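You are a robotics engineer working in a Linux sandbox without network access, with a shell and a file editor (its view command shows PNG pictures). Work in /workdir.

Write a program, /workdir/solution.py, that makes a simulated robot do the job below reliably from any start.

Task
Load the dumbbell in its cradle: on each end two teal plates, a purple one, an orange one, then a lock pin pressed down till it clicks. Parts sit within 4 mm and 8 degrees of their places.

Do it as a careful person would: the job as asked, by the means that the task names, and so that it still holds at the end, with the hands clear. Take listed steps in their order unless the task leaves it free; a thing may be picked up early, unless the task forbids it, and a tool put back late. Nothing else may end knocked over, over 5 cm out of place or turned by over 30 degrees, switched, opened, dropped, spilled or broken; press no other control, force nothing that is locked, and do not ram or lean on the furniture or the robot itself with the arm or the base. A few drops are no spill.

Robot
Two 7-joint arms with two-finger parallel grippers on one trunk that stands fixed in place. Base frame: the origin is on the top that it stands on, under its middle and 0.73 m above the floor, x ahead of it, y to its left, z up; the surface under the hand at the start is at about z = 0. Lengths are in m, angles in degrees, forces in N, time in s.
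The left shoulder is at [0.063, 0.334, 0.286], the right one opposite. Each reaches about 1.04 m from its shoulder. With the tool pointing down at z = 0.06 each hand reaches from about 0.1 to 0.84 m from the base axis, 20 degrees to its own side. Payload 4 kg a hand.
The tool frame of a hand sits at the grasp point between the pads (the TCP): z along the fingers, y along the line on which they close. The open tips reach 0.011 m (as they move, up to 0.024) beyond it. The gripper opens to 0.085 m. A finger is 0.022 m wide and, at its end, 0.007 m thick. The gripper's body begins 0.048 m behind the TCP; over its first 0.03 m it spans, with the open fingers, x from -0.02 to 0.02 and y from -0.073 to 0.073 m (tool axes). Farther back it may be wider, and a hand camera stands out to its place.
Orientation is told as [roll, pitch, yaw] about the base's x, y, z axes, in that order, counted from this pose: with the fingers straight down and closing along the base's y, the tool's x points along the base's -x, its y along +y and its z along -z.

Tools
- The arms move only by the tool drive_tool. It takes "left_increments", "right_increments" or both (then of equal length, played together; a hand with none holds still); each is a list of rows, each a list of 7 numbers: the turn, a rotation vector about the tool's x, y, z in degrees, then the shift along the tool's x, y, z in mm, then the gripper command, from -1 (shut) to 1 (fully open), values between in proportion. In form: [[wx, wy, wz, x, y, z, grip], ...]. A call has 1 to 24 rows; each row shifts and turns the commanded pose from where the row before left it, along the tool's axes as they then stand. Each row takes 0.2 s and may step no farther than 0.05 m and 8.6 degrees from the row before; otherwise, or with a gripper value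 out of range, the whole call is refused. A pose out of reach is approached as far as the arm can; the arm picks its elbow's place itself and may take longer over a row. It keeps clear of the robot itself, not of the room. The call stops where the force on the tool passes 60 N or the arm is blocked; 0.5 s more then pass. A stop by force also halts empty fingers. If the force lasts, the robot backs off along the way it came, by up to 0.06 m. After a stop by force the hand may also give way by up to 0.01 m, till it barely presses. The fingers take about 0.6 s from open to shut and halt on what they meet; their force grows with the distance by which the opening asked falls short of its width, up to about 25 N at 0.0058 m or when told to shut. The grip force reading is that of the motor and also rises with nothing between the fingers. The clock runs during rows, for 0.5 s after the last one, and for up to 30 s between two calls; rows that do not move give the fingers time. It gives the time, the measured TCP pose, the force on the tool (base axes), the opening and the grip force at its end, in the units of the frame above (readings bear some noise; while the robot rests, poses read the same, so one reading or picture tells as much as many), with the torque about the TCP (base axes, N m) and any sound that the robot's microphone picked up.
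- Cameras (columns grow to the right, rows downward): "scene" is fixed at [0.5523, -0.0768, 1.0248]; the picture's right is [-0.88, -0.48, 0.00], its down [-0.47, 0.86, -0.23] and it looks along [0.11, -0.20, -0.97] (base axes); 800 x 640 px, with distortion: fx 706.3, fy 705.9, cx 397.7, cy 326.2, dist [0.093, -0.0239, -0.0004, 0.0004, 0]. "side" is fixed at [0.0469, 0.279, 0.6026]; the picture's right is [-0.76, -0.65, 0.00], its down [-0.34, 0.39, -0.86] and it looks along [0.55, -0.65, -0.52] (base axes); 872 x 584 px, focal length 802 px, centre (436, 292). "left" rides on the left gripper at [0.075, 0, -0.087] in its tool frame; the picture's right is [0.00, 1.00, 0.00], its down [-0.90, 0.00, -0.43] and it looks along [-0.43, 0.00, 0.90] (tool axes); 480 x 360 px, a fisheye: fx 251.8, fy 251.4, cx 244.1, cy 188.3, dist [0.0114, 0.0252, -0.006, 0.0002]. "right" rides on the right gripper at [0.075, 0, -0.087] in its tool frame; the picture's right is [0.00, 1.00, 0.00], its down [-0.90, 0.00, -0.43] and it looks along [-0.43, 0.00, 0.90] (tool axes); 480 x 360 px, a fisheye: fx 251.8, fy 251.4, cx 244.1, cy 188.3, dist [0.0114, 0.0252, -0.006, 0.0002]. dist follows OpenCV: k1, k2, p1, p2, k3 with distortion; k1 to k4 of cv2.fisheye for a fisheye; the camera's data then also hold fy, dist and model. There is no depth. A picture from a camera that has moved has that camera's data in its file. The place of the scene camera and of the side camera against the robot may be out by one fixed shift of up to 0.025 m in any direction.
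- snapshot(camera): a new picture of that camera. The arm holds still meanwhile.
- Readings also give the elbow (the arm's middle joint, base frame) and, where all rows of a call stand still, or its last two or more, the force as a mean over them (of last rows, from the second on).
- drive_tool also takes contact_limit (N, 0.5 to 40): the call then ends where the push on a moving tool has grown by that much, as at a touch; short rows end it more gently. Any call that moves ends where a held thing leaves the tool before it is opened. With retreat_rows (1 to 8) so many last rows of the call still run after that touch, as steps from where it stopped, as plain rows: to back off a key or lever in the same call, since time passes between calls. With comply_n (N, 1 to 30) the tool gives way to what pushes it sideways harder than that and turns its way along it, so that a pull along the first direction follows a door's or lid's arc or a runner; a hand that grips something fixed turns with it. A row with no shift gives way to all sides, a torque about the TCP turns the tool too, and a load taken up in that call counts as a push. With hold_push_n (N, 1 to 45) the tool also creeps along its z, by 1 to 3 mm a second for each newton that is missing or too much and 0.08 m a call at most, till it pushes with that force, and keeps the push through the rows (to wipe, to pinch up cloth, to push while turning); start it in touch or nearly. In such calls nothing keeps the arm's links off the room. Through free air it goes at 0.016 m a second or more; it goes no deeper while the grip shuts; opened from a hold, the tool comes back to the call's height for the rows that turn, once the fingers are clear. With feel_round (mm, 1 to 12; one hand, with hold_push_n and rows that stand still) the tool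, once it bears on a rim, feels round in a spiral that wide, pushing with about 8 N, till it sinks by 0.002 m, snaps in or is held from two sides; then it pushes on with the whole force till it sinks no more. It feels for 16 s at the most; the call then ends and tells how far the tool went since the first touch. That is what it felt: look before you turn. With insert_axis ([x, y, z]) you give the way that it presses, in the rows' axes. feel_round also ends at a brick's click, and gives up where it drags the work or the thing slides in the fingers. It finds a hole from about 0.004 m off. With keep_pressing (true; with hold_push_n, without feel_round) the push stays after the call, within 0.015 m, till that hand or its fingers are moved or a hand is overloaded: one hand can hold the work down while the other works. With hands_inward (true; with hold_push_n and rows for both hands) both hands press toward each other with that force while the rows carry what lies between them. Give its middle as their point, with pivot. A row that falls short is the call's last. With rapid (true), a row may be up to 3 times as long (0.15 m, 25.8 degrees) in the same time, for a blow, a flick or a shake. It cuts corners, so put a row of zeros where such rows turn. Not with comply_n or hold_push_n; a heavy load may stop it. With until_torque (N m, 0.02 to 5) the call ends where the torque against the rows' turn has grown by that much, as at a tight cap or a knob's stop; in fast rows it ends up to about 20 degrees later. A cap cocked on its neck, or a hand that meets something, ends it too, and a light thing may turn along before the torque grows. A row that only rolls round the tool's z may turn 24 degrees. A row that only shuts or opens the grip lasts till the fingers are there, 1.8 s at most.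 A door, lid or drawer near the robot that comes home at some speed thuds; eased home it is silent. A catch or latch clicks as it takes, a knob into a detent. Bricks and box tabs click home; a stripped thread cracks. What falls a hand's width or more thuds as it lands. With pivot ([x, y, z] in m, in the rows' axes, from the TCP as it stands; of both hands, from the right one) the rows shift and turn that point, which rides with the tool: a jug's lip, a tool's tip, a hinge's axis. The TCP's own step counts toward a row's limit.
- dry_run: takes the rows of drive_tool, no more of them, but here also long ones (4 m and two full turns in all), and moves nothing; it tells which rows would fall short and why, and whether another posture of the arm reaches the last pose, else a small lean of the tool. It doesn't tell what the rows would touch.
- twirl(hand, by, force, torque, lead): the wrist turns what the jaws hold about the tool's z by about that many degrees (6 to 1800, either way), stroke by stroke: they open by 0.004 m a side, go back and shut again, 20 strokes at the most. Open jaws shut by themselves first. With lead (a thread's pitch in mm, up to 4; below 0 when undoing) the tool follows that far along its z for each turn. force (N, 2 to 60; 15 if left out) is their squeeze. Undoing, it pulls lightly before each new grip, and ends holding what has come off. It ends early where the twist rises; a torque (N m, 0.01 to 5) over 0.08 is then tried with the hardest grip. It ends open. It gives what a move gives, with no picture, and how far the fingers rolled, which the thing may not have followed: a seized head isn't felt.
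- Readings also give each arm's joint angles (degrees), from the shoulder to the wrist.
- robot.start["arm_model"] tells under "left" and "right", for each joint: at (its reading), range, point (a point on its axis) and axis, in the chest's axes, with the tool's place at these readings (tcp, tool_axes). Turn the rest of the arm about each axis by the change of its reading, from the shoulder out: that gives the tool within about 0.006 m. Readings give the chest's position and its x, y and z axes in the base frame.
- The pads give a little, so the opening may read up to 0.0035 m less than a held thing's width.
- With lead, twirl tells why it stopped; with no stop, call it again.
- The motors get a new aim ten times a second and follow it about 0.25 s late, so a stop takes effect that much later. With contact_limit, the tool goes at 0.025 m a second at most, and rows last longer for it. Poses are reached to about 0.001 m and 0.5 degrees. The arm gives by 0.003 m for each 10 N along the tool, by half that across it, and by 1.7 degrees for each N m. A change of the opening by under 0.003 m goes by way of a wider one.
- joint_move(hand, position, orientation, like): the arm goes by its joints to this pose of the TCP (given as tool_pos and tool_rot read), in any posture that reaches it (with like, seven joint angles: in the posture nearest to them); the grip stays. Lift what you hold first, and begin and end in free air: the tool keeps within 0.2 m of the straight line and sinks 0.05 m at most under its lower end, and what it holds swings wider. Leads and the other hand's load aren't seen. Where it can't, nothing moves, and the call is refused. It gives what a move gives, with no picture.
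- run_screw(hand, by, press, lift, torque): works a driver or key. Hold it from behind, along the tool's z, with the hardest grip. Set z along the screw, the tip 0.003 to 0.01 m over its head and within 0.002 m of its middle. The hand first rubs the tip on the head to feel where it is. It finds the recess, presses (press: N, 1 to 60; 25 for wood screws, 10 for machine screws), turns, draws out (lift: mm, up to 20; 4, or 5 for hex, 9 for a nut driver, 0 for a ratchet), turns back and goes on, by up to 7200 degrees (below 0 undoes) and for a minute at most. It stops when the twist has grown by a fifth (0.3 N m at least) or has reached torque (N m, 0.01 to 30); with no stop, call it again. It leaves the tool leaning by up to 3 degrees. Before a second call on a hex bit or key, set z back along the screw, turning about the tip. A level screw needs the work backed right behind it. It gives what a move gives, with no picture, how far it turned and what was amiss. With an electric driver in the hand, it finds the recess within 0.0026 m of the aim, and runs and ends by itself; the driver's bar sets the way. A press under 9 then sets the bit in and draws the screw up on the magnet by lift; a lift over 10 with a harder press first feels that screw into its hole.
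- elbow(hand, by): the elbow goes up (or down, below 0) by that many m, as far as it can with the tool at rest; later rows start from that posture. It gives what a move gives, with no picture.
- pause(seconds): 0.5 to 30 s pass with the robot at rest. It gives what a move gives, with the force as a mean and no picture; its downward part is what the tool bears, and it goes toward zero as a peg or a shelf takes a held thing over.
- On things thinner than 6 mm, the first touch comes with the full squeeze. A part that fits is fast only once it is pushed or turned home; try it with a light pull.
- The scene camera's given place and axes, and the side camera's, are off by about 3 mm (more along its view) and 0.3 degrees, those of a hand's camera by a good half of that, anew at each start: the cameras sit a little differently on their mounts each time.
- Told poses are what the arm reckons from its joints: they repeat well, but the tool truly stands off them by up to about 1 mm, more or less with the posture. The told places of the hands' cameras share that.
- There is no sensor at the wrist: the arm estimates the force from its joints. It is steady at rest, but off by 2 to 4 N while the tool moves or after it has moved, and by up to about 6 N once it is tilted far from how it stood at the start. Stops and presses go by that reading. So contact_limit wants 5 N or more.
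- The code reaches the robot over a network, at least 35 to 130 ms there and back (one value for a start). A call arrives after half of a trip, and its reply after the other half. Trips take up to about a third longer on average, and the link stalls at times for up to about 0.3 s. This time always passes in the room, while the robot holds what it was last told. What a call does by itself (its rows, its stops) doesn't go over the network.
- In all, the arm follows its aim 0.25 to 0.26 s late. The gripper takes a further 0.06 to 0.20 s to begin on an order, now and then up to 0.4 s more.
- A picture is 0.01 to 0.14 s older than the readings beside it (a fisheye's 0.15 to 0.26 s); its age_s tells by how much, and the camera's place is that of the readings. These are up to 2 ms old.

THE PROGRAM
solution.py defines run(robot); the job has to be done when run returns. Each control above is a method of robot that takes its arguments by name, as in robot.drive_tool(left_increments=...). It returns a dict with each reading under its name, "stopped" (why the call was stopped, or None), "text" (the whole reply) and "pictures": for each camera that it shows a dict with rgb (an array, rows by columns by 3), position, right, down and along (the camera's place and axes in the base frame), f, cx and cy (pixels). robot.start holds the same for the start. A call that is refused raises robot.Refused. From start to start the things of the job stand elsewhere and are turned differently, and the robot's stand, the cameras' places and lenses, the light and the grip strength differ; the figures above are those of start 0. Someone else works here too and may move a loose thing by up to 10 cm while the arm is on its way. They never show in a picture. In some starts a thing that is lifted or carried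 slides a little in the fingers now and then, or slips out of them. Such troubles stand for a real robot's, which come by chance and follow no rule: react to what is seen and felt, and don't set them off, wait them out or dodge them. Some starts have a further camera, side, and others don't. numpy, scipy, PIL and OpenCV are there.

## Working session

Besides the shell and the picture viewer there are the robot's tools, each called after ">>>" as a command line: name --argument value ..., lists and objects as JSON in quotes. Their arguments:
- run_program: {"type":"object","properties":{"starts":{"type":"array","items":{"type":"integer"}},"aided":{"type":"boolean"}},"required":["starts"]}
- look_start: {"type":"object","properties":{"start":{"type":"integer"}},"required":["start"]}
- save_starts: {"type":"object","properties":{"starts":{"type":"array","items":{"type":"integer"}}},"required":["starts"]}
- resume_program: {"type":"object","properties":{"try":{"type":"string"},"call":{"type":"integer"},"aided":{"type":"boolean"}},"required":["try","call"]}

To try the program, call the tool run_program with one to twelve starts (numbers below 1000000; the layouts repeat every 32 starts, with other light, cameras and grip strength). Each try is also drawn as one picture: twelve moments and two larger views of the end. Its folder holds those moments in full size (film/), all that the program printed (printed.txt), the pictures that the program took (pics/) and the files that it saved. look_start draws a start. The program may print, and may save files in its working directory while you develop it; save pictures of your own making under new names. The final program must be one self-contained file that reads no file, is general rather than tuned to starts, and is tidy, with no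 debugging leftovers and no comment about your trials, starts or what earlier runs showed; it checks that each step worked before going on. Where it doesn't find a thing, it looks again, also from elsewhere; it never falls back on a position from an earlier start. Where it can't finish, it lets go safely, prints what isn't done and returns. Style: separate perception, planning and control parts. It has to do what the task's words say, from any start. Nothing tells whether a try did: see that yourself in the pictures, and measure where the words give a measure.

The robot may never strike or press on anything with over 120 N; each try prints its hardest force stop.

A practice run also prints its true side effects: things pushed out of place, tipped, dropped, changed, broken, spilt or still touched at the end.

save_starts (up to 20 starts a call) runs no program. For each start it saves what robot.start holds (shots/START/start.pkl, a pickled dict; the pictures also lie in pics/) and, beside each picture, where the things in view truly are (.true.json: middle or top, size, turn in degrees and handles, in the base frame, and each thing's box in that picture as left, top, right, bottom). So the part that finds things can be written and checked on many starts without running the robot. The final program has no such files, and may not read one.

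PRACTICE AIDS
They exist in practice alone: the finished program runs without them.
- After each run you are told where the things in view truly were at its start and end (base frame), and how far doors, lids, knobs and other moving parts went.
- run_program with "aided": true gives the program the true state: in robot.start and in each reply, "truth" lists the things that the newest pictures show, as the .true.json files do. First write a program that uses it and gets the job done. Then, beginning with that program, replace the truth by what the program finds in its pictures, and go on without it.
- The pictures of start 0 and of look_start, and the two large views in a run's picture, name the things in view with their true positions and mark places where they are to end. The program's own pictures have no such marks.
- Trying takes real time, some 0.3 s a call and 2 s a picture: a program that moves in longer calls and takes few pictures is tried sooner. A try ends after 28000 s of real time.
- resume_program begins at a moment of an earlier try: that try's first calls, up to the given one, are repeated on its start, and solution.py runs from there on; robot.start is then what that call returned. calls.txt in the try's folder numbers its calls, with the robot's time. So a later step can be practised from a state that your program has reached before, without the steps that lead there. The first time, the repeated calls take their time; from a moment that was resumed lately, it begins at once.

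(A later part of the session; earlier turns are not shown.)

```bash
cd /workdir; cat src/60_arm.py src/80_job.py
```

```text
# ======================================================================================
# Control, part 1: one arm
# ======================================================================================

class Trouble(Exception):
    """A step did not go as planned."""


def between(start, end, share):
    return start @ twist_pose(share * pose_twist(inverse(start) @ end))


class Arm:
    """Moves one hand in the base frame. `aim` is the pose last commanded."""

    MAX_ROWS = 24

    def __init__(self, robot, hand):
        self.robot, self.hand = robot, hand
        self.reply = robot.start
        self.reach = Reach(robot.start, hand)
        self.camera = Camera()
        self.aim = self.tool
        self.opening = self.gap

    def _read(self, name):
        return np.array(self.reply[f"{self.hand}_{name}"], float)

    @property
    def tool(self):
        axes = Rotation.from_euler("xyz", self._read("tool_rot"), degrees=True).as_matrix()
        return pose(self._read("tool_pos"), axes @ DOWN)

    @property
    def gap(self):
        return float(self._read("finger_gap"))

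    @property
    def heard_click(self):
        return any(sound in str(self.reply.get("heard")) for sound in ("snap", "click"))

    def _row(self, start, end):
        twist = pose_twist(inverse(start) @ end)
        command = np.clip(2 * self.opening / FULL_OPENING - 1, -1, 1)
        return [float(value) for value in (*np.degrees(twist[3:]), *(twist[:3] / MM), command)]

    def _aim_after_stop(self, poses):
        """A stop leaves the aim on the rows' line, as far along as the tool got."""
        tool = self.tool
        passed = [between(start, end, share) for start, end in zip(poses, poses[1:])
                  for share in np.linspace(0, 1, 26)]
        nearest = min(passed, key=lambda frame: np.linalg.norm(frame[:3, 3] - tool[:3, 3]))
        off, askew = separation(nearest, tool)
        return nearest if off < 3 * MM and askew < 2 else tool

    def _drive(self, poses, **options):
        """Drives through the poses, one row each. Returns why it stopped early, or None."""
        for first in range(0, len(poses), self.MAX_ROWS):
            batch = [self.aim, *poses[first:first + self.MAX_ROWS]]
            rows = [self._row(start, end) for start, end in zip(batch, batch[1:])]
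            self.reply = self.robot.drive_tool(**{f"{self.hand}_increments": rows}, **options)
            if self.reply["stopped"]:
                self.aim = self._aim_after_stop(batch)
                return self.reply["stopped"]
            self.aim = batch[-1]
        return None

    def move(self, *waypoints, step=30 * MM, rest=0):
        """Moves through free air, then stands still for some rows."""
        poses = self.reach.path([self.aim, *waypoints], step)
        if not rest and all(np.allclose(frame, self.aim, atol=1e-4) for frame in poses):
            return
        stopped = self._drive(poses + poses[-1:] * rest)
        if stopped:
            raise Trouble(f"the {self.hand} arm was stopped: {stopped}")
        off, askew = separation(self.tool, self.aim)
        if off > 8 * MM or askew > 4:
            self.aim = self.tool
            raise Trouble(f"the {self.hand} arm fell short by {off / MM:.0f} mm and {askew:.0f} degrees")

    def feel(self, *waypoints, force, step=5 * MM):
        """Moves slowly till it meets that force. Returns how far short of the last waypoint it ended."""
        way = [self.aim, *waypoints]
        self._drive(self.reach.path(way, step, swing=3), contact_limit=force)
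        return (way[-1] - self.tool)[:3, 3] @ unit((way[-1] - way[-2])[:3, 3])

    def set_opening(self, opening):
        self.opening = min(opening, FULL_OPENING)
        self._drive([self.aim])

    def raise_elbow(self):
        """Brings the elbow back up if it has swung aside."""
        span = self.reach.span(self.tool)
        if angle_between(np.cross(span, self._read("elbow") - self.reach.shoulder), np.cross(span, Z)) > 25:
            self.reply = self.robot.elbow(hand=self.hand, by=0.2)

    def trim(self):
        """At rest, takes up half of the lag between aim and tool; the rest is friction, which varies."""
        self.aim = between(self.aim, self.tool, 0.5)

    def look(self):
        """A picture from the hand's camera; the arm has to be at rest."""
        self.trim()
        picture = self.robot.snapshot(camera=self.hand)["pictures"][self.hand]
        return View(picture, self.camera, [Thing("gripper", gripper_shape(round(self.gap / MM)), self.tool)])
# ======================================================================================
# The job
# ======================================================================================

IDLE_PLACE = (0.35, 0.35, 0.38)
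SAFE_HEIGHT = 0.33
# Poses of the working hand that leave the scene camera a free view of the bench.
PARKING_POSES = [pose((0.27, -0.36, SAFE_HEIGHT), downward(90)), pose((0.30, -0.12, SAFE_HEIGHT), downward(90))]
WORK_AREA = ((0.33, -0.7), (0.8, 0.0))
# What the hand's camera looks at, from the cradle: x, y, the tool's yaw, the slant and the distance.
WIDE_SIGHTS = [(-0.15, 0.12, 90, 22, 0.33), (0.15, 0.12, 90, 22, 0.33), (0.0, 0.10, 180, 12, 0.30),
               (0.19, 0.18, 270, 15, 0.31), (0.0, 0.16, 270, 20, 0.33), (-0.19, 0.18, 270, 15, 0.31)]
CLOSE_SIGHTS = [(-0.09, -0.04, 90, 15, 0.27), (0.09, -0.04, 90, 15, 0.27), (0.1, 0.0, 190, 35, 0.27),
                (0.08, 0.0, 260, 45, 0.27), (-0.08, 0.0, 280, 45, 0.27), (-0.1, 0.0, 310, 45, 0.27)]
SURVEY_AREA = ((-0.42, -0.2), (0.36, 0.42))
SURVEY_SHIFTS = [(0, 0, 0), (0.04, -0.05, 25), (-0.05, 0.05, -25)]
MOST_STEPS, MOST_SETBACKS = 70, 12


class Job:
    """Looks, plans and works till the dumbbell is loaded or nothing more can be done."""

    def __init__(self, robot):
        self.robot, self.scene = robot, Scene()
        self.idle_arm, self.arm = Arm(robot, "left"), Arm(robot, "right")
        self.agenda = Agenda(self.arm.reach, self.scene)
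        self.worker = Worker(self.arm, self.scene, self.agenda)
        self.shifts = itertools.cycle(SURVEY_SHIFTS)

    def _make_room(self):
        self.idle_arm.move(pose(IDLE_PLACE, self.idle_arm.aim[:3, :3]), step=45 * MM)
        self.arm.move(shifted(self.arm.aim, max(SAFE_HEIGHT - self.arm.aim[2, 3], 0) * Z))
        self.arm.raise_elbow()

    def _sight_cradle(self):
        """The cradle as the scene camera shows it, which is only roughly in its place."""
        for parking in PARKING_POSES:
            self.arm.move(parking, step=45 * MM)
            view = View(self.robot.snapshot(camera="scene")["pictures"]["scene"], Camera())
            for frame, rating in Search([view], *WORK_AREA).candidates("cradle", 3)[:1]:
                if rating >= KIT["cradle"][1]:
                    cradle = make("cradle", frame if frame[0, 0] > 0 else turned(frame, Z, 180))
                    self.scene.leaflet_foot = leaflet_foot(view, cradle)
                    return cradle
        raise Trouble("the cradle is not in sight")

    def _survey(self):
        """Finds all the things of the job, looking again from elsewhere while one is missing."""
        known_bars = self.scene.of("bar")
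        for sights in (WIDE_SIGHTS, CLOSE_SIGHTS, WIDE_SIGHTS, WIDE_SIGHTS):
            cradle = self.scene.one("cradle") if self.scene.of("cradle") else self._sight_cradle()
            planner = Planner(self.arm.reach, [cradle, *self.scene.things, *self.scene.backdrops(cradle)], MARGINS[0])
            dx, dy, twist = next(self.shifts)
            views = self.worker.look_from([(cradle.position + (x + dx, y + dy, 0), yaw + twist, slant, distance)
                                           for x, y, yaw, slant, distance in sights], planner)
            self.scene.update(views, *(cradle.position[:2] + corner for corner in SURVEY_AREA))
            if not self.scene.missing():
                break
        if not (self.scene.of("cradle") and self.scene.of("bar")):
            raise Trouble("not found: " + ", ".join(self.scene.missing()))
        if self.scene.of("bar") != known_bars:
            if not self.scene.examine_bar(views) or Dumbbell(self.scene).roll > 15:
                self.worker.examine_bar(45)
        Dumbbell(self.scene).square_up()

    def _work(self):
        """Does steps till there is none left that a fresh survey bears out."""
        self._survey()
        surveys = 1
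        while self.agenda.steps_taken < MOST_STEPS:
            step = self.agenda.next_step()
            if step:
                self.worker.perform(step)
                surveys = self.agenda.setbacks_in_a_row = 0
                if step.thing not in self.scene.things:
                    self._survey()
            elif surveys < (len(SURVEY_SHIFTS) if self.agenda.undone() else 1):
                self._survey()
                surveys += 1
            else:
                return

    def _succeeds(self, action):
        try:
            action()
            return True
        except (Trouble, self.robot.Refused) as trouble:
            print(f"Setback: {trouble}.")
            self.agenda.setbacks += 1
            self.agenda.setbacks_in_a_row += 1
            return False

    def run(self):
        """Returns what is not done, in words."""
        self._succeeds(self._make_room)
        while self.agenda.setbacks < MOST_SETBACKS and not self._succeeds(self._work):
            if not self._succeeds(self.worker.put_back):
                self._succeeds(self.worker.put_down)
        self._succeeds(lambda: self.worker.travel(PARKING_POSES[0], FULL_OPENING))
        return self.agenda.undone()


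def run(robot):
    undone = Job(robot).run()
    print("Not done: " + "; ".join(undone) + "." if undone else "The dumbbell is loaded and locked.")
```

```bash
cd /workdir; cat src/50_reach.py src/70_skills.py
```

```text
# ======================================================================================
# Planning, part 1: what the arm can reach
# ======================================================================================

DOWN = np.diag([-1.0, 1.0, -1.0])
FULL_OPENING = 0.085
CAMERA_PLACE = np.array([0.075, 0.0, -0.087])
CAMERA_SIGHT = unit([-0.43, 0.0, 0.90])


def downward(yaw, lean=(0, 0, 0)):
    """Tool axes: fingers down at this yaw, then leant by a rotation vector (degrees)."""
    return Rotation.from_rotvec(lean, degrees=True).as_matrix() @ turn(Z, yaw) @ DOWN


def lean_of(tool):
    return angle_between(-Z, tool[..., :3, 2])


def viewpoint(target, axes, distance):
    """The tool pose from which the hand's camera has the target in the middle of its picture."""
    return pose(target - axes @ (CAMERA_PLACE + distance * CAMERA_SIGHT), axes)


class Reach:
    """The arm as a shoulder, an elbow that is up and a wrist."""

    def __init__(self, start, hand):
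        model = start["arm_model"][hand]
        chest = pose(start["chest position"], np.array(start["chest axes"]).T)
        joints = apply(chest, model["point"])
        self.shoulder = np.r_[joints[0, :2], joints[1, 2]]
        self.upper = np.linalg.norm(joints[3] - joints[1])
        self.fore = np.linalg.norm(joints[5] - joints[3])
        self.hand = np.linalg.norm(apply(chest, model["tcp"]) - joints[5])
        self.limits = np.abs(model["range"]).max(1)
        self.longest = self.upper + self.fore - 9 * MM

    def span(self, tool):
        """From the shoulder to the wrist."""
        return tool[..., :3, 3] - self.hand * tool[..., :3, 2] - self.shoulder

    def effort(self, tools):
        """How awkward each pose is: about 0 with the fingers down at middle range, infinite out of reach."""
        span = self.span(tools)
        length, outward = np.linalg.norm(span, axis=-1, keepdims=True), unit(span)
        cosine = np.clip((self.upper ** 2 + length ** 2 - self.fore ** 2) / (2 * self.upper * length), -1, 1)
        upper = self.upper * (cosine * outward + np.sqrt(1 - cosine ** 2) * unit(Z - outward[..., 2:] * outward))
        fore, fingers, length = span - upper, tools[..., :3, 2], length[..., 0]
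        roll = np.maximum(*(angle_between(np.cross(a, b), tools[..., :3, 1]) for a, b in ((fingers, fore), (span, Z))))
        allowed = ((length < self.longest) & (angle_between(upper, fore) < self.limits[3] - 8)
                   & (angle_between(fore, fingers) < self.limits[5] - 4) & (roll < self.limits[6] - 30))
        effort = ((lean_of(tools) / 25) ** 2 + (np.maximum(length - self.longest + 0.04, 0) / 0.02) ** 2
                  + np.maximum(0.35 - length, 0) / 0.03 + (roll / 130) ** 8 - 0.2 * tools[..., 1, 0])
        return np.where(allowed, effort, np.inf)

    def allows(self, tools):
        return np.isfinite(self.effort(np.asarray(tools))).all()

    def within(self, tool, most=40):
        """The pose, leant as little as it takes to bring it into reach."""
        if self.allows(tool):
            return tool
        span = self.span(tool)
        way = np.sign(np.linalg.norm(span) - 0.7 * self.longest)
        leant = np.array([turned(tool, np.cross(span, Z), way * lean) for lean in range(most + 1)])
        return leant[np.isfinite(self.effort(leant)).argmax()]

    def backed(self, tool, distance):
        """The pose drawn back along the fingers."""
        return self.within(shifted(tool, -distance * tool[:3, 2]))

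    def _lean_and_yaw(self, tool):
        """The inverse of `downward`, with the yaw counted within the last joint's range."""
        lean = unit(np.cross(-Z, tool[:3, 2])) * lean_of(tool)
        level = Rotation.from_rotvec(-lean, degrees=True).as_matrix() @ tool[:3, :3] @ DOWN
        middle = bearing(self.span(tool)) + 180
        return lean, middle + wrapped(bearing(level[:, 0]) - middle)

    def path(self, waypoints, step, swing=8.0):
        """Poses along straight lines, close enough to be rows; the wrist never rolls past its end."""
        poses = []
        for start, end in zip(waypoints, waypoints[1:]):
            (lean0, yaw0), (lean1, yaw1) = self._lean_and_yaw(start), self._lean_and_yaw(end)
            if abs(wrapped(yaw1 - yaw0)) < 20:
                yaw1 = yaw0 + wrapped(yaw1 - yaw0)
            shift = end[:3, 3] - start[:3, 3]
            angle = abs(yaw1 - yaw0) + np.linalg.norm(lean1 - lean0)
            count = int(np.ceil(max(np.linalg.norm(shift) / step, angle / swing, 1e-9)))
            poses += [pose(start[:3, 3] + share * shift,
                           downward(yaw0 + share * (yaw1 - yaw0), lean0 + share * (lean1 - lean0)))
                      for share in np.arange(1, count + 1) / count]
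        return poses
# ======================================================================================
# Control, part 2: carrying out the steps, and checking each
# ======================================================================================

STILL_ROWS = 3
TOUCH_FORCE, HAUL_FORCE = 10, 30
SEATING_OVERRUN = 3 * MM
EMPTY_STEP, LOADED_STEP = 45 * MM, 22 * MM
# Where a way in is tried, one try after the other: how far (mm) beside the seat, in two directions.
NUDGES = ((0, 0), (2, 0), (-2, 0), (4, 0), (-4, 0), (0, 1.8), (0, -1.8))


class Worker:
    """Does the agenda's steps with one arm and keeps the scene up to date."""

    def __init__(self, arm, scene, agenda):
        self.arm, self.reach, self.scene, self.agenda = arm, arm.reach, scene, agenda
        self.taken = None               # the thing in the fingers, its grasp and the frame that it came from

    def perform(self, step):
        {Transfer: self._transfer, Haul: self._haul, Poke: self._poke, Stroke: self._stroke}[type(step)](*step)

    # ---- getting about and looking

    def _follow(self, route, opening):
        if route is None:
            raise Trouble("there is no free way for the hand")
        self.arm.move(route[0])
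        self.arm.raise_elbow()
        self.arm.opening = opening
        self.arm.move(*route[1:-1], step=LOADED_STEP if self.taken else EMPTY_STEP)
        self.arm.raise_elbow()
        self.arm.move(route[-1], rest=STILL_ROWS)

    def travel(self, tool, opening, planner=None):
        if self.taken:
            raise Trouble("the hand is not free")
        self._follow((planner or self.agenda.planner()).route(self.arm.aim, tool, opening), opening)

    def look_from(self, sights, planner=None):
        """Pictures for the sights (target, yaw, slant, distance) that the hand can take safely."""
        planner, views = planner or self.agenda.planner(), []
        for tool in (planner.vantage(*sight) for sight in sights):
            if tool is not None:
                self.travel(tool, FULL_OPENING, planner)
                views.append(self.arm.look())
        return views

    def examine_bar(self, slant):
        """Looks at the bar from both its sides. Returns whether that showed its roll."""
        bar = self.scene.one("bar")
        views = self.look_from([(bar.position, bearing(bar.axis) + side, slant, 0.22) for side in (90, 270)])
        clear = bool(views) and self.scene.examine_bar(views)
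        Dumbbell(self.scene).square_up()
        return clear

    def _check(self, thing, view):
        """Refits a thing that should stand in view, with what it stands on or carries."""
        dumbbell = Dumbbell(self.scene)
        if dumbbell.seated and thing in (dumbbell.bar, *dumbbell.parts()):
            gone = thing in dumbbell.refit([view], [] if thing is dumbbell.bar else [thing])
        else:
            load = self.scene.riders(thing) if thing.kind == "rack" else []
            gone = thing not in (BENCH, dumbbell.cradle) and self.scene.confirm(thing, [view], load=load) is False
        if gone:
            raise Trouble(f"the {name_of(thing)} is not where it should be")

    # ---- gripping

    def _descend(self, tool):
        if self.arm.feel(self.reach.backed(tool, 0.6 * HOVER), tool, force=TOUCH_FORCE) > 2.5 * MM:
            raise Trouble("the fingers met something on their way down")

    def _take(self, thing, grasp):
        self.travel(self.reach.backed(thing.frame @ grasp.stance, HOVER), grasp.opening)
        self._check(thing, self.arm.look())
        if not self.agenda.planner(-MM).can_grip(thing, grasp):
            raise Trouble(f"the {name_of(thing)} lies too badly for this grip")
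        self._descend(thing.frame @ grasp.stance)
        self.arm.set_opening(0)
        if abs(self.arm.gap + MM - grasp.width) > 4 * MM:
            self.arm.set_opening(grasp.opening)
            raise Trouble(f"the fingers did not close on the {name_of(thing)}")

    def _withdraw(self):
        self.arm.move(self.reach.backed(self.arm.aim, RETREAT), step=15 * MM, rest=STILL_ROWS)

    def _let_go(self, opening):
        self.arm.set_opening(opening)
        self.taken = None
        self._withdraw()

    def _grasp_as_seen(self, thing, grasp, view):
        """The grasp, corrected for how the thing now sits in the fingers. Glare can hide a pin's small head."""
        thing.frame = self.arm.tool @ inverse(grasp.hold)
        shown = self.scene.confirm_held(thing, self.arm.tool, [view])
        if self.arm.gap < grasp.width / 2 or (shown is False and thing.kind != "pin"):
            raise Trouble(f"the {name_of(thing)} is not in the fingers as it should be")
        return grasp.holding(thing, self.arm.tool)

    # ---- the steps

    def _transfer(self, thing, grasp, placement):
        self._take(thing, grasp)
        rack, grip = self.scene.rack_of(thing), self.arm.aim
        self.taken = thing, grasp, grip @ inverse(grasp.hold)
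        self.arm.move(self.reach.within(shifted(grip, LIFT * Z)), step=10 * MM, rest=STILL_ROWS)
        view = self.arm.look()
        self._grasp_as_seen(thing, grasp, view)
        if rack and self.scene.confirm(rack, [view], load=[r for r in self.scene.riders(rack) if r is not thing]) is False:
            self.arm.feel(grip, force=TOUCH_FORCE)
            self._let_go(grasp.opening)
            raise Trouble(f"the rack came along with the {name_of(thing)}")
        self._deliver(thing, grasp, placement)

    def _deliver(self, thing, grasp, placement):
        """Carries the held thing to its berth and lets it go there."""
        self._follow(self.agenda.planner().carry(thing, grasp.holding(thing, self.arm.tool), self.arm.aim, placement), 0)
        berth, seat = placement.berth, placement.seat
        short = self._insert(thing, grasp, berth, seat)
        self._let_go(grasp.width + RELEASE_PLAY)
        thing.frame = berth.resting(seat, short)
        if thing.kind == "bar":
            self.examine_bar(35)
        else:
            self._check(thing, self.arm.look())

    def _insert(self, thing, grasp, berth, seat):
        """Takes the held thing into its seat. Returns how far short of the seat it is."""
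        for nudge in NUDGES:
            view = self.arm.look()
            seen = self._grasp_as_seen(thing, grasp, view)
            self._check(berth.host, view)
            plans = (self.agenda.planner(margin).placement(thing, seen, berth, seat) for margin in MARGINS)
            placement = next(filter(None, plans), None)
            if placement is None:
                raise Trouble(f"the {name_of(thing)} sits too badly in the fingers")
            aimed = placement.short or -SEATING_OVERRUN
            nudged = berth.nudged(seat, seen.hold, nudge)
            start, goal = (berth.frame(nudged, short) @ seen.hold for short in (berth.lead, aimed))
            self.arm.move(start, step=10 * MM, rest=2)
            self.arm.trim()
            short = aimed + self.arm.feel(goal, force=berth.force, step=berth.pace)
            if self.arm.gap < grasp.width / 2:
                raise Trouble(f"the {name_of(thing)} slipped out of the fingers")
            if short <= berth.slack + berth.grace:
                return short
            self.arm.move(start, step=10 * MM, rest=STILL_ROWS)
        raise Trouble(f"the {name_of(thing)} would not go into its place")

    def _haul(self, thing, grasp, goal):
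        self._take(thing, grasp)
        start = self.arm.tool
        short = self.arm.feel(goal @ grasp.stance, force=HAUL_FORCE if thing.kind == "rack" else TOUCH_FORCE)
        if thing.kind != "rack":
            self._let_go(grasp.opening)
            return self.scene.forget(thing)
        self.agenda.note_haul(thing)
        displace([thing, *self.scene.riders(thing)], shifted(thing.frame, (self.arm.tool - start)[:3, 3] * [1, 1, 0]))
        self._let_go(grasp.opening)
        self._check(thing, self.arm.look())
        if short > 10 * MM:
            raise Trouble("the rack would not slide")

    def _poke(self, thing, start, end):
        self.travel(self.reach.backed(start, HOVER), 0)
        self._descend(start)
        self.arm.feel(end, force=TOUCH_FORCE, step=3 * MM)
        self.arm.move(between(self.arm.aim, start, 0.1), step=5 * MM)
        self._withdraw()
        self.scene.forget(thing)

    def _stroke(self, thing, home, opening, start, end, overruns, force):
        self.travel(self.reach.backed(start, HOVER), opening)
        self._descend(start)
        way, arrived = unit((end - start)[:3, 3]), False
        for overrun in overruns:
            short = self.arm.feel(shifted(end, overrun * way), force=force, step=3 * MM) - overrun
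            arrived = self.arm.heard_click or short < MM
            if arrived or self.arm.reply["stopped"]:
                break
        self.arm.move(shifted(self.arm.aim, -5 * MM * way), step=5 * MM)
        self._withdraw()
        if thing.kind == "pin":
            if not arrived:
                raise Trouble("the pin did not click home")
            self.scene.clicked.append(thing)
        thing.frame = home
        self._check(thing, self.arm.look())

    # ---- after a setback

    def _still_holds(self):
        return self.taken and self.arm.gap > self.taken[1].width / 2

    def put_back(self):
        """Takes what the hand still holds back to a safe place, and gets the hand clear."""
        if not self._still_holds():
            return self._let_go(self.arm.gap + RELEASE_PLAY)
        thing, grasp, origin = self.taken
        thing.frame = self.arm.tool @ inverse(grasp.hold)
        way_back = self.agenda.way_back(thing, grasp.holding(thing, self.arm.tool), origin)
        if way_back is None:
            raise Trouble(f"there is no way back for the {name_of(thing)}")
        return self._deliver(*way_back)

    def put_down(self):
        """Lowers what the hand holds onto whatever lies under it, and lets go."""
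        if self._still_holds():
            self.arm.feel(shifted(self.arm.aim, -self.arm.aim[2, 3] * Z), force=TOUCH_FORCE)
        self._let_go(self.arm.gap + RELEASE_PLAY)
```

```bash
cd /workdir; cat src/52_grasps.py src/54_planner.py
```

```text
# ======================================================================================
# Planning, part 2: how things are gripped and where they go
# ======================================================================================

FINGER_HALF_WIDTH = 11 * MM
RELEASE_PLAY = 7 * MM


@dataclasses.dataclass(eq=False)
class Grasp:
    stance: np.ndarray                  # the tool in the thing's frame as it lies
    hold: np.ndarray                    # the same once the pads have closed
    width: float
    opening: float
    cost: float

    def holding(self, thing, tool):
        """The grasp for the thing as it now sits in the tool."""
        hold = inverse(thing.frame) @ tool
        return dataclasses.replace(self, stance=hold, hold=hold)


def pinches(thing, centre, closing, approach, width, seats, cost=0.0, settled=None):
    """Grasps whose pads close along one direction while the fingers point along another.

    A seat is: how far (mm) the pads' middle stands beside the centre, how far their tips reach
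    past it, and a cost. `settled` is the frame into which the closing pads tip the thing.
    """
    settled = thing.frame if settled is None else settled
    for (side, depth, seat_cost), flip in itertools.product(seats, (1, -1)):
        axes = axes_from(approach, flip * closing)
        tool = pose(centre + axes @ [flip * side * MM, 0, depth * MM - finger_reach(width)], axes)
        stance, hold = inverse(thing.frame) @ tool, inverse(settled) @ tool
        swing = 2 * np.linalg.norm(stance[:3, 3] - hold[:3, 3])
        for play, play_cost in ((15 * MM, 0), (9 * MM, 1)):
            yield Grasp(stance, hold, width, min(width + play + swing, FULL_OPENING), cost + seat_cost + play_cost)


def corner_pinches(thing, centre, closing, lean, width, places, up=Z):
    """Grasps from above, leant about the closing direction, that bring a corner of the pads low.

    A place is: how far (mm) that corner lies under the centre, how far ahead of it, and a cost.
    """
    up = unit(up - (up @ closing) * closing)
    sine, cosine = np.sin(np.radians(lean)), np.cos(np.radians(lean))
    corner = np.sign(lean) * FINGER_HALF_WIDTH / MM
    seats = [(dip * sine - corner - ahead * cosine, dip * cosine + ahead * sine, cost) for dip, ahead, cost in places]
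    return pinches(thing, centre, closing, sine * np.cross(closing, up) - cosine * up, width, seats)


def face_grasps(plate):
    """By the faces, clear of the bore.

    The pads straighten a plate that leans a little, which frees it in its pocket, or tip it to reach it.
    """
    radius, lean = PLATE_RADIUS[plate.kind], 90 - angle_between(plate.axis, Z)
    straightening = lean if abs(lean) < 14 else 0
    seats = [(0, -14.5, 0)] + [(0, overlap - radius / MM, 4) for overlap in (17, 11) if radius / MM - overlap > 17]
    for tip in (0, -5, 5):
        settled = turned(plate.frame, np.cross(Z, plate.axis), straightening + tip, plate.position - radius * Z)
        axis = settled[:3, 0]
        for spin in range(-50, 51, 10):
            yield from pinches(plate, settled[:3, 3], axis, turn(axis, spin) @ -axes_along(axis)[:, 2],
                               PLATE_THICKNESS[plate.kind], seats, abs(tip) / 2, settled)


def rim_grasps(plate):
    """Across the rim."""
    radius, half = PLATE_RADIUS[plate.kind], PLATE_THICKNESS[plate.kind] / MM / 2
    flat = abs(plate.axis[2]) > 0.95
    places = [(half - 2.7, 0, 9), (half - 1.4, 0, 8)] if flat else [(9, 0, 8)]
    for spin, lean in itertools.product(range(0, 360, 15 if flat else 180), (0, 25, 35, 45)):
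        closing = turn(plate.axis, spin) @ axes_along(plate.axis)[:, 1]
        yield from corner_pinches(plate, plate.position, closing, lean, 2 * radius, places)


def bore_grasps(plate):
    """From the rim to the bore, into which one finger dips a corner."""
    radius, half = PLATE_RADIUS[plate.kind], PLATE_THICKNESS[plate.kind] / 2
    dip = min(7 * MM, 2 * half - 2.7 * MM)
    inner = np.sqrt(BORE_RADIUS ** 2 - dip ** 2)
    for spin, lean in itertools.product(range(0, 360, 15), (-45, 45)):
        closing = turn(plate.axis, spin) @ axes_along(plate.axis)[:, 1]
        yield from corner_pinches(plate, plate.position + (radius + inner) / 2 * closing, closing, lean,
                                  radius - inner, [((dip - half) / MM, 0, 12)], plate.axis * plate.axis[2])


def plate_grasps(plate):
    if abs(plate.axis[2]) < 0.85:
        yield from face_grasps(plate)
    if abs(plate.axis[2]) > 0.5:
        yield from bore_grasps(plate)
    if 2 * PLATE_RADIUS[plate.kind] < FULL_OPENING:
        yield from rim_grasps(plate)


def bar_grasps(bar):
    """By the handle, from any side of it, or else by one of the square blocks."""
    seats = [(side, depth, cost + abs(side) / 9) for side in (0, -9, 9, -18, 18)
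             for depth, cost in ((16, 0), (11, 0.5), (7.5, 1.5), (5, 3))]
    for spin in range(-65, 66, 5):
        _, across, up = (turn(bar.axis, spin) @ axes_along(bar.axis)).T
        yield from pinches(bar, bar.position, across, -up, 2 * HANDLE_RADIUS, seats)
    for along, quarter in itertools.product((-35, 35, -38, 38), range(4)):
        _, across, up = (turn(bar.axis, 90 * quarter) @ bar.frame[:3, :3]).T
        if up[2] > 0.8:
            yield from pinches(bar, bar.position + along * MM * bar.axis, across, -up, BAR_BLOCK, [(0, 9, 6)])


def upright_pin_grasps(pin):
    """By its head."""
    seats = [(side, depth, cost) for side in (-4.5, 4.5) for depth, cost in ((11, 0), (5.5, 0.5))]
    for yaw, lean in itertools.product(range(0, 180, 15), (0, -7, 7, -15, 15)):
        closing = turn(pin.axis, yaw) @ pin.frame[:3, 1]
        yield from pinches(pin, pin.position, closing, turn(closing, lean) @ pin.axis, 2 * PIN_RADIUS, seats)


def inverted_pin_grasps(pin):
    """By its shaft, aslant, so that it can be laid down."""
    for yaw in range(0, 360, 15):
        closing = turn(pin.axis, yaw) @ pin.frame[:3, 1]
        yield from pinches(pin, pin.position + 24 * MM * pin.axis, closing, turn(closing, 40) @ -pin.axis,
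                           2 * SHAFT_RADIUS, [(side, 4, 0) for side in (-6.5, 6.5)])


def lying_pin_grasps(pin):
    """Lengthwise, or by its head with the corners of the pads."""
    for middle, width, depth, cost in ((PIN_SHAFT / 2, PIN_HEAD + PIN_SHAFT, 6, 2), (0, PIN_HEAD, -4, 5)):
        for spin in (0, -20, 20, -40, 40, -55, 55):
            approach = turn(pin.axis, spin) @ -axes_along(pin.axis)[:, 2]
            yield from pinches(pin, pin.position + middle * pin.axis, pin.axis, approach, width,
                               [(side, depth, cost + abs(side) / 5 + abs(spin) / 10) for side in (0, -5, 5, -8, 8)])
    for roll, lean in itertools.product((0, -15, 15, -30, 30), (-50, -30, -15, 0, 15, 30, 40, 50, 60)):
        closing = turn(pin.axis, roll) @ axes_along(pin.axis)[:, 1]
        places = [(dip, ahead, 6 - dip + abs(ahead) / 3 + abs(roll) / 15) for dip in (6, 3.5) for ahead in (0, -4, 4)]
        yield from corner_pinches(pin, pin.position, closing, lean, 2 * PIN_RADIUS, places)


def pin_grasps(pin):
    if is_upright(pin):
        return upright_pin_grasps(pin)
    return inverted_pin_grasps(pin) if angle_between(pin.axis, Z) < 30 else lying_pin_grasps(pin)


def rack_grasps(rack):
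    """By the block at its end."""
    for lean in (0, -15, 15, -30, 30):
        yield from pinches(rack, apply(rack.frame, RACK_HOLE) - 12 * MM * Z, rack.frame[:3, 1],
                           turn(rack.frame[:3, 1], lean) @ -Z, RACK_BLOCK, [(0, 9, 0), (0, 3, 1)])


def grasps_for(thing):
    return {"bar": bar_grasps, "pin": pin_grasps, "rack": rack_grasps}.get(thing.kind, plate_grasps)(thing)


def rough_grasps_for(thing):
    """A pin's head from any side. That will do to drag the pin, but leaves unknown how it sits."""
    if thing.kind == "pin":
        for yaw, lean in itertools.product(range(0, 360, 15), (0, 20, 35, 50, 60)):
            places = [(dip, ahead, 12 - dip - ahead / 3) for dip in (5, 1) for ahead in (0, -4)]
            yield from corner_pinches(thing, thing.position, heading(yaw), lean, 2 * PIN_RADIUS + 2 * MM, places)


@dataclasses.dataclass(eq=False)
class Berth:
    """Where a thing goes."""

    host: Thing
    seats: list                         # the frames that will do, in the host's frame
    inward: np.ndarray                  # the way in, in the host's frame
    lead: float                         # how far before its seat the thing is lined up
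    slack: float                        # how far short of its seat the hand may plan to let go
    grace: float = MM                   # how much shorter still will do if the way in is blocked
    force: float = 8                    # the push at which it counts as blocked
    pace: float = 3 * MM                # the length of a row on the way in

    def frame(self, seat, short=0.0):
        return self.host.frame @ shifted(seat, -short * self.inward)

    def nudged(self, seat, hold, nudge):
        """The seat moved across the way in (mm): first as a thing can shift between the pads, then crosswise."""
        first = np.cross((seat @ hold)[:3, 1], self.inward)
        first = unit(first) if np.linalg.norm(first) > 0.5 else Z
        return shifted(seat, (nudge[0] * first + nudge[1] * np.cross(first, self.inward)) * MM)

    def resting(self, seat, short):
        """Where a thing comes to rest that is let go short of its seat."""
        if self.host.kind != "bar":
            return self.frame(seat)
        return shifted(self.frame(seat, short), -PLATE_SAG * abs(self.inward[0]) * Z)


def spun(position, directions, step):
    """Frames at a position with x along each direction, at all spins about it."""
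    return [pose(position, turn(direction, spin) @ axes_along(direction))
            for direction in directions for spin in range(0, 360, step)]


def cradle_berth(cradle, rolls=(0,)):
    """The cradle's notches. A bar that is rolled sits higher in them."""
    rise = 7 * MM if any(rolls) else 0
    seats = [pose((SEAT_HEIGHT + rise) * Z, turn(Z, yaw) @ turn(X, roll)) for yaw in (0, 180) for roll in rolls]
    return Berth(cradle, seats, -Z, 28 * MM, 10 * MM - rise / 2)


def sleeve_berth(bar, end, index):
    """A plate's place. Its bore has the play to go on a little askew, which lets the hand reach farther."""
    middle, thickness = plate_place(index), PLATE_THICKNESS[LOADING_ORDER[index]]
    room = BAR_END - middle
    directions = [side * turn(Y, tilt) @ X for tilt in ((0, -3.5) if end > 0 else (0,)) for side in (1, -1)]
    return Berth(bar, spun(end * middle * X, directions, 10), -end * X,
                 room + thickness / 2 + 9 * MM, room - thickness / 2 - 3 * MM, force=15)


def hole_berth(bar, end):
    """Short of the catch: a push on that would rock the bar and shake the plates loose."""
    rise = 10 * MM
    return Berth(bar, spun(pin_mouth(end) + (PIN_HEAD / 2 + rise) * Z, [-Z], 15), -Z,
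                 PIN_SHAFT - rise + 8 * MM, 3 * MM, grace=8 * MM, pace=1.2 * MM)


def block_berth(rack):
    return Berth(rack, spun(RACK_HOLE + PIN_HEAD / 2 * Z, [-Z], 15), -Z,
                 PIN_SHAFT + 8 * MM, 15 * MM, grace=3 * MM, force=6, pace=MM)


def bench_berth(seats):
    return Berth(BENCH, seats, -Z, 25 * MM, 4 * MM)
# ======================================================================================
# Planning, part 3: motions that keep clear of everything
# ======================================================================================

Placement = namedtuple("Placement", "berth seat short")
Transfer = namedtuple("Transfer", "thing grasp placement")
Haul = namedtuple("Haul", "thing grasp goal")
Poke = namedtuple("Poke", "thing start end")
# A push from start to end, which should take the thing to its home. The arm gives, so it is aimed beyond.
Stroke = namedtuple("Stroke", "thing home opening start end overruns force")

HOVER, RETREAT, LIFT, HEADROOM = 70 * MM, 60 * MM, 30 * MM, 12 * MM
TRAVEL_MARGIN = 16 * MM
SLIDE_ROOM = 20 * MM                # under a carried thing, which may slide down in the fingers
STEEPEST_LEAN = 66
STRADDLE_OPENING, POKE_GAP = 28 * MM, 3 * MM
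SHOVE_OVERRUN, SHOVE_FORCE = 2 * MM, 18
PRESS_OVERRUNS, PRESS_FORCE = np.arange(3, 16, 3) * MM, 35


@functools.lru_cache(maxsize=None)
def hand_skin(gap_mm):
    return np.vstack([gripper_shape(gap_mm).skin, WRIST.skin])


class Planner:
    """Plans among a set of things. Close work keeps the margin; chance varies the choices."""

    def __init__(self, reach, things, margin, chance=lambda: 0.0):
        self.reach, self.things, self.margin, self.chance = reach, list(things), margin, chance
        self.obstacles = {obstacle: obstacle.bounds for obstacle in (BENCH, *self.things)}
        self.grasps = functools.lru_cache(None)(lambda thing: list(grasps_for(thing)))
        self.rough_grasps = functools.lru_cache(None)(lambda thing: list(rough_grasps_for(thing)))
        self.can_grip = functools.lru_cache(None)(self._can_grip)

    def supposing(self, gone=(), added=()):
        things = [thing for thing in self.things if thing not in gone]
        return Planner(self.reach, [*things, *added], self.margin, self.chance)

    def _touched(self, points, margin, ignored=()):
        """The obstacles that come nearer to the points than the margin."""
        coordinates = np.ascontiguousarray(points.T)
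        for obstacle, (low, high) in self.obstacles.items():
            if obstacle not in ignored:
                near = np.ones(len(points), bool)
                for values, least, most in zip(coordinates, low - margin, high + margin):
                    near &= (values > least) & (values < most)
                if near.any() and obstacle.clearance(points[near], margin + MM) < margin:
                    yield obstacle

    def _sweeps(self, skin, frames, margin, ignored=()):
        """Whether the points keep the margin in all the frames. A few of them are tried first."""
        batches = itertools.chain([np.vstack([apply(frame, skin[::17]) for frame in frames])],
                                  (apply(frame, skin) for frame in frames))
        return not any(any(self._touched(points, margin, ignored)) for points in batches)

    def _passes(self, opening, *waypoints, ignored=()):
        """Whether the hand can go straight from pose to pose in close work."""
        tools = [waypoints[0], *self.reach.path(waypoints, 10 * MM)]
        clear = self._sweeps(hand_skin(round(opening / MM)), tools, self.margin, ignored)
        return clear and self.reach.allows(waypoints)

    def route(self, start, end, opening, load=None):
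        """Waypoints up, across and down, as low as is safe. The load is a thing in the tool frame."""
        skin = hand_skin(round(opening / MM))
        skin = skin if load is None else np.vstack([skin, load.skin])
        beside = [list(self._touched(apply(tool, skin), MM)) for tool in (start, end)]
        for height in np.arange(max(start[2, 3], end[2, 3]), 0.42, 15 * MM):
            ends = [self.reach.within(shifted(tool, (height - tool[2, 3]) * Z)) for tool in (start, end)]
            across = [ends[0], *map(self.reach.within, self.reach.path(ends, 40 * MM))]
            margin = np.clip(np.linalg.norm(ends[1][:3, 3] - ends[0][:3, 3]) / 2, MM, TRAVEL_MARGIN)
            tools = [*ends, *self.reach.path(across, 20 * MM)]
            legs = [self.reach.path(leg, 10 * MM) for leg in ((start, ends[0]), (end, ends[1]))]
            if (self.reach.allows(across[1:]) and self._sweeps(skin, tools, margin)
                    and (load is None or self._sweeps(load.skin, pose(-SLIDE_ROOM * Z) @ tools, margin / 2))
                    and all(self._sweeps(skin, leg, MM, near) for leg, near in zip(legs, beside))):
                return [*across, end]
        return None

    def _can_grip(self, thing, grasp):
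        tool = thing.frame @ grasp.stance
        return (self._passes(grasp.width, tool, ignored=[thing]) and self._passes(grasp.opening, tool)
                and self._passes(grasp.opening, tool, self.reach.backed(tool, HOVER)))

    def is_grippable(self, thing):
        return any(self.can_grip(thing, grasp) for grasp in self.grasps(thing))

    def _is_vacant(self, thing, berth, seat):
        """Whether the thing itself can slide into the seat."""
        frames = [berth.frame(seat, short) for short in np.arange(3 * MM, berth.lead + 5 * MM, 5 * MM)]
        others = [obstacle for obstacle in self.obstacles if obstacle.kind in ("backdrop", berth.host.kind)]
        return self._sweeps(thing.shape.skin, frames, 0, [thing, *others])

    def placement(self, thing, grasp, berth, seat):
        """How far the hand can take the thing into the seat and still let go; None if not far enough."""
        def tool(short):
            return berth.frame(seat, short) @ grasp.hold

        opening = min(grasp.width + RELEASE_PLAY, FULL_OPENING)
        if not self._passes(grasp.width, tool(berth.slack), tool(berth.lead), ignored=[thing]):
            return None
        for short in np.arange(0, berth.slack + MM / 2, MM):
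            if self._passes(opening, tool(short), ignored=[thing]):
                clear = self._passes(opening, tool(short), self.reach.backed(tool(short), RETREAT), ignored=[thing])
                return Placement(berth, seat, short) if clear else None
        return None

    def transfer(self, thing, berth, held=None):
        """The easiest way to take the thing to the berth, or None. It may be held in some grasp already."""
        if not (self._is_vacant(thing, berth, berth.seats[0]) and (held or self.is_grippable(thing))):
            return None
        grasps = [held] if held else self.grasps(thing)
        stances, holds = np.array([(grasp.stance, grasp.hold) for grasp in grasps]).swapaxes(0, 1)
        places = berth.host.frame @ np.array(berth.seats) @ holds[:, None]
        lined_up = pose(-berth.lead * berth.host.frame[:3, :3] @ berth.inward) @ places
        costs = self.reach.effort(thing.frame @ stances) + [grasp.cost + self.chance() for grasp in grasps]
        costs = costs[:, None] + np.maximum(self.reach.effort(places), self.reach.effort(lined_up))
        costs[lean_of(places) > STEEPEST_LEAN] = np.inf
        while np.isfinite(costs.min()):
            chosen, seat = np.unravel_index(costs.argmin(), costs.shape)
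            grasp = grasps[chosen]
            if not (held or self.can_grip(thing, grasp)):
                costs[chosen] = np.inf
                continue
            placement = self.placement(thing, grasp, berth, berth.seats[seat])
            if placement and self.carry(thing, grasp, thing.frame @ grasp.stance, placement):
                return Transfer(thing, grasp, placement)
            costs[(np.abs(places - places[chosen, seat]) < [0.03, 0.03, 0.03, 3 * MM]).all((2, 3))] = np.inf
        return None

    def carry(self, thing, grasp, start, placement):
        """The route of a held thing to a little above where it is lined up."""
        berth = placement.berth
        end = self.reach.within(shifted(berth.frame(placement.seat, berth.lead) @ grasp.hold, HEADROOM * Z))
        return self.supposing([thing]).route(start, end, grasp.width, thing.at(inverse(grasp.hold)))

    def slides(self, things, shift):
        """Whether the things can slide that far together. They may graze what they stand on or lie against."""
        points = np.vstack([thing.skin for thing in things])
        grazed = list(self._touched(points, self.margin + MM, things))
        frames = [pose(share * shift) for share in np.linspace(0, 1, 13)[1:]]
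        return (self._sweeps(points, frames, self.margin, [*things, *grazed])
                and self._sweeps(points + 2 * MM * Z, frames, -1.5 * MM, things))

    def haul(self, thing, riders, shift):
        """Slides a gripped thing, with what stands in it."""
        if not self.slides([thing, *riders], shift):
            return None
        grasps = [grasp for grasp in (*self.grasps(thing), *self.rough_grasps(thing)) if self.can_grip(thing, grasp)]
        for grasp in sorted(grasps, key=lambda grasp: grasp.cost + self.reach.effort(thing.frame @ grasp.stance)):
            start = thing.frame @ grasp.stance
            end = shifted(start, shift)
            if self._passes(grasp.opening, start, end, self.reach.backed(end, RETREAT), ignored=[thing, *riders]):
                return Haul(thing, grasp, shifted(thing.frame, shift))
        return None

    def poke(self, thing, shift):
        """Pushes a loose part along with the tips of the shut fingers."""
        way, fingers, points = unit(shift), gripper_shape(0).skin, thing.skin
        behind = -((points - thing.position) @ way)[np.abs((points - thing.position) @ np.cross(Z, way)) < 12 * MM].min()
        starts = []
        for yaw, lean, height in itertools.product(range(0, 360, 30), range(-60, 61, 15), (5, 9, 13, 30)):
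            axes = turn(Z, yaw) @ turn(Y, lean) @ DOWN
            tool = pose(np.r_[thing.position[:2], points[:, 2].min() + height * MM] - finger_reach(0) * axes[:, 2], axes)
            hand = apply(tool, fingers)
            hand = hand[hand[:, 2] < points[:, 2].max() - 3 * MM]
            if len(hand):
                starts.append(shifted(tool, -(((hand - thing.position) @ way).max() + behind + POKE_GAP) * way))
        strokes = [(start, shifted(start, shift + POKE_GAP * way)) for start in starts if self._passes(0, start)]
        stroke = self._clearest(strokes, 0, [thing])
        return stroke and Poke(thing, *stroke)

    def _clearest(self, pairs, opening, ignored):
        """The easiest of some straight strokes that the hand can make."""
        for start, end in sorted(pairs, key=lambda pair: self.reach.effort(pair[0]) + self.chance()):
            if (self._passes(opening, start, end, ignored=ignored)
                    and self._passes(opening, start, self.reach.backed(start, HOVER), ignored=ignored)
                    and self._passes(opening, end, self.reach.backed(end, RETREAT), ignored=ignored)):
                return start, end
        return None

    def shove(self, dumbbell, end):
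        """Pushes the plates of one end home with the sides of the fingers, astride the sleeve.

        A bar that stands out to this end is pushed on till it is in the middle of the cradle.
        """
        bar, plates = dumbbell.bar, dumbbell.plates(end)
        home, loose = plate_place(len(plates) - 1), dumbbell.looseness(end)
        behind = PLATE_THICKNESS[plates[-1].kind] / 2 + FINGER_HALF_WIDTH
        pairs = []
        for spin, flip in itertools.product(range(-40, 41, 10), (1, -1)):
            axes = turn(X, spin) @ axes_from(-Z, flip * Y)
            astride = pose(axes @ [0, 0, 7 * MM - finger_reach(STRADDLE_OPENING)], axes)
            start, stop = (bar.frame @ shifted(astride, end * (middle + behind) * X)
                           for middle in (home + max(loose, 0) + 9 * MM, home))
            pairs.append((self.reach.within(start, 4), stop))
        stroke = self._clearest(pairs, STRADDLE_OPENING, plates)
        overrun = SHOVE_OVERRUN + np.clip(end * dumbbell.offset[0], 0, 3 * MM)
        return stroke and Stroke(plates[-1], shifted(plates[-1].frame, -end * loose * bar.axis), STRADDLE_OPENING,
                                 *stroke, [overrun], SHOVE_FORCE)

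    def press(self, dumbbell, end):
        """Presses a pin down with the tips of the shut fingers, clear of the plates."""
        bar, pin, rise = dumbbell.bar, dumbbell.pin(end), dumbbell.pin_rise(end)
        top = pin_mouth(end) + PIN_HEAD * Z + end * 4.5 * MM * X
        pairs = []
        for spin, flip in itertools.product((0, -8, 8, -16, 16), (1, -1)):
            axes = turn(X, spin) @ axes_from(-Z, flip * Y)
            pairs.append([bar.frame @ pose(top + above * Z - finger_reach(0) * axes[:, 2], axes)
                          for above in (max(rise, 5 * MM) + 8 * MM, 0)])
        stroke = self._clearest(pairs, 0.0, [pin])
        return stroke and Stroke(pin, shifted(pin.frame, -rise * Z), 0.0, *stroke, PRESS_OVERRUNS, PRESS_FORCE)

    def vantage(self, target, yaw, slant, distance):
        """A clear pose from which the camera looks at the target, slanted towards its own side."""
        for less, farther in itertools.product((0, 8, 16, 24), (0, 0.04, 0.08)):
            axes = downward(yaw)
            axes = turn(axes[:, 1], angle_between(Z, CAMERA_SIGHT) - slant + less) @ axes
            for lean in range(0, 45, 5):
                outward = turn(np.cross(target - self.reach.shoulder, Z), lean)
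                tool = viewpoint(target, outward @ axes, distance + farther)
                if self.reach.allows(tool):
                    if self._sweeps(hand_skin(round(FULL_OPENING / MM)), [tool], TRAVEL_MARGIN):
                        return tool
                    break
        return None
```

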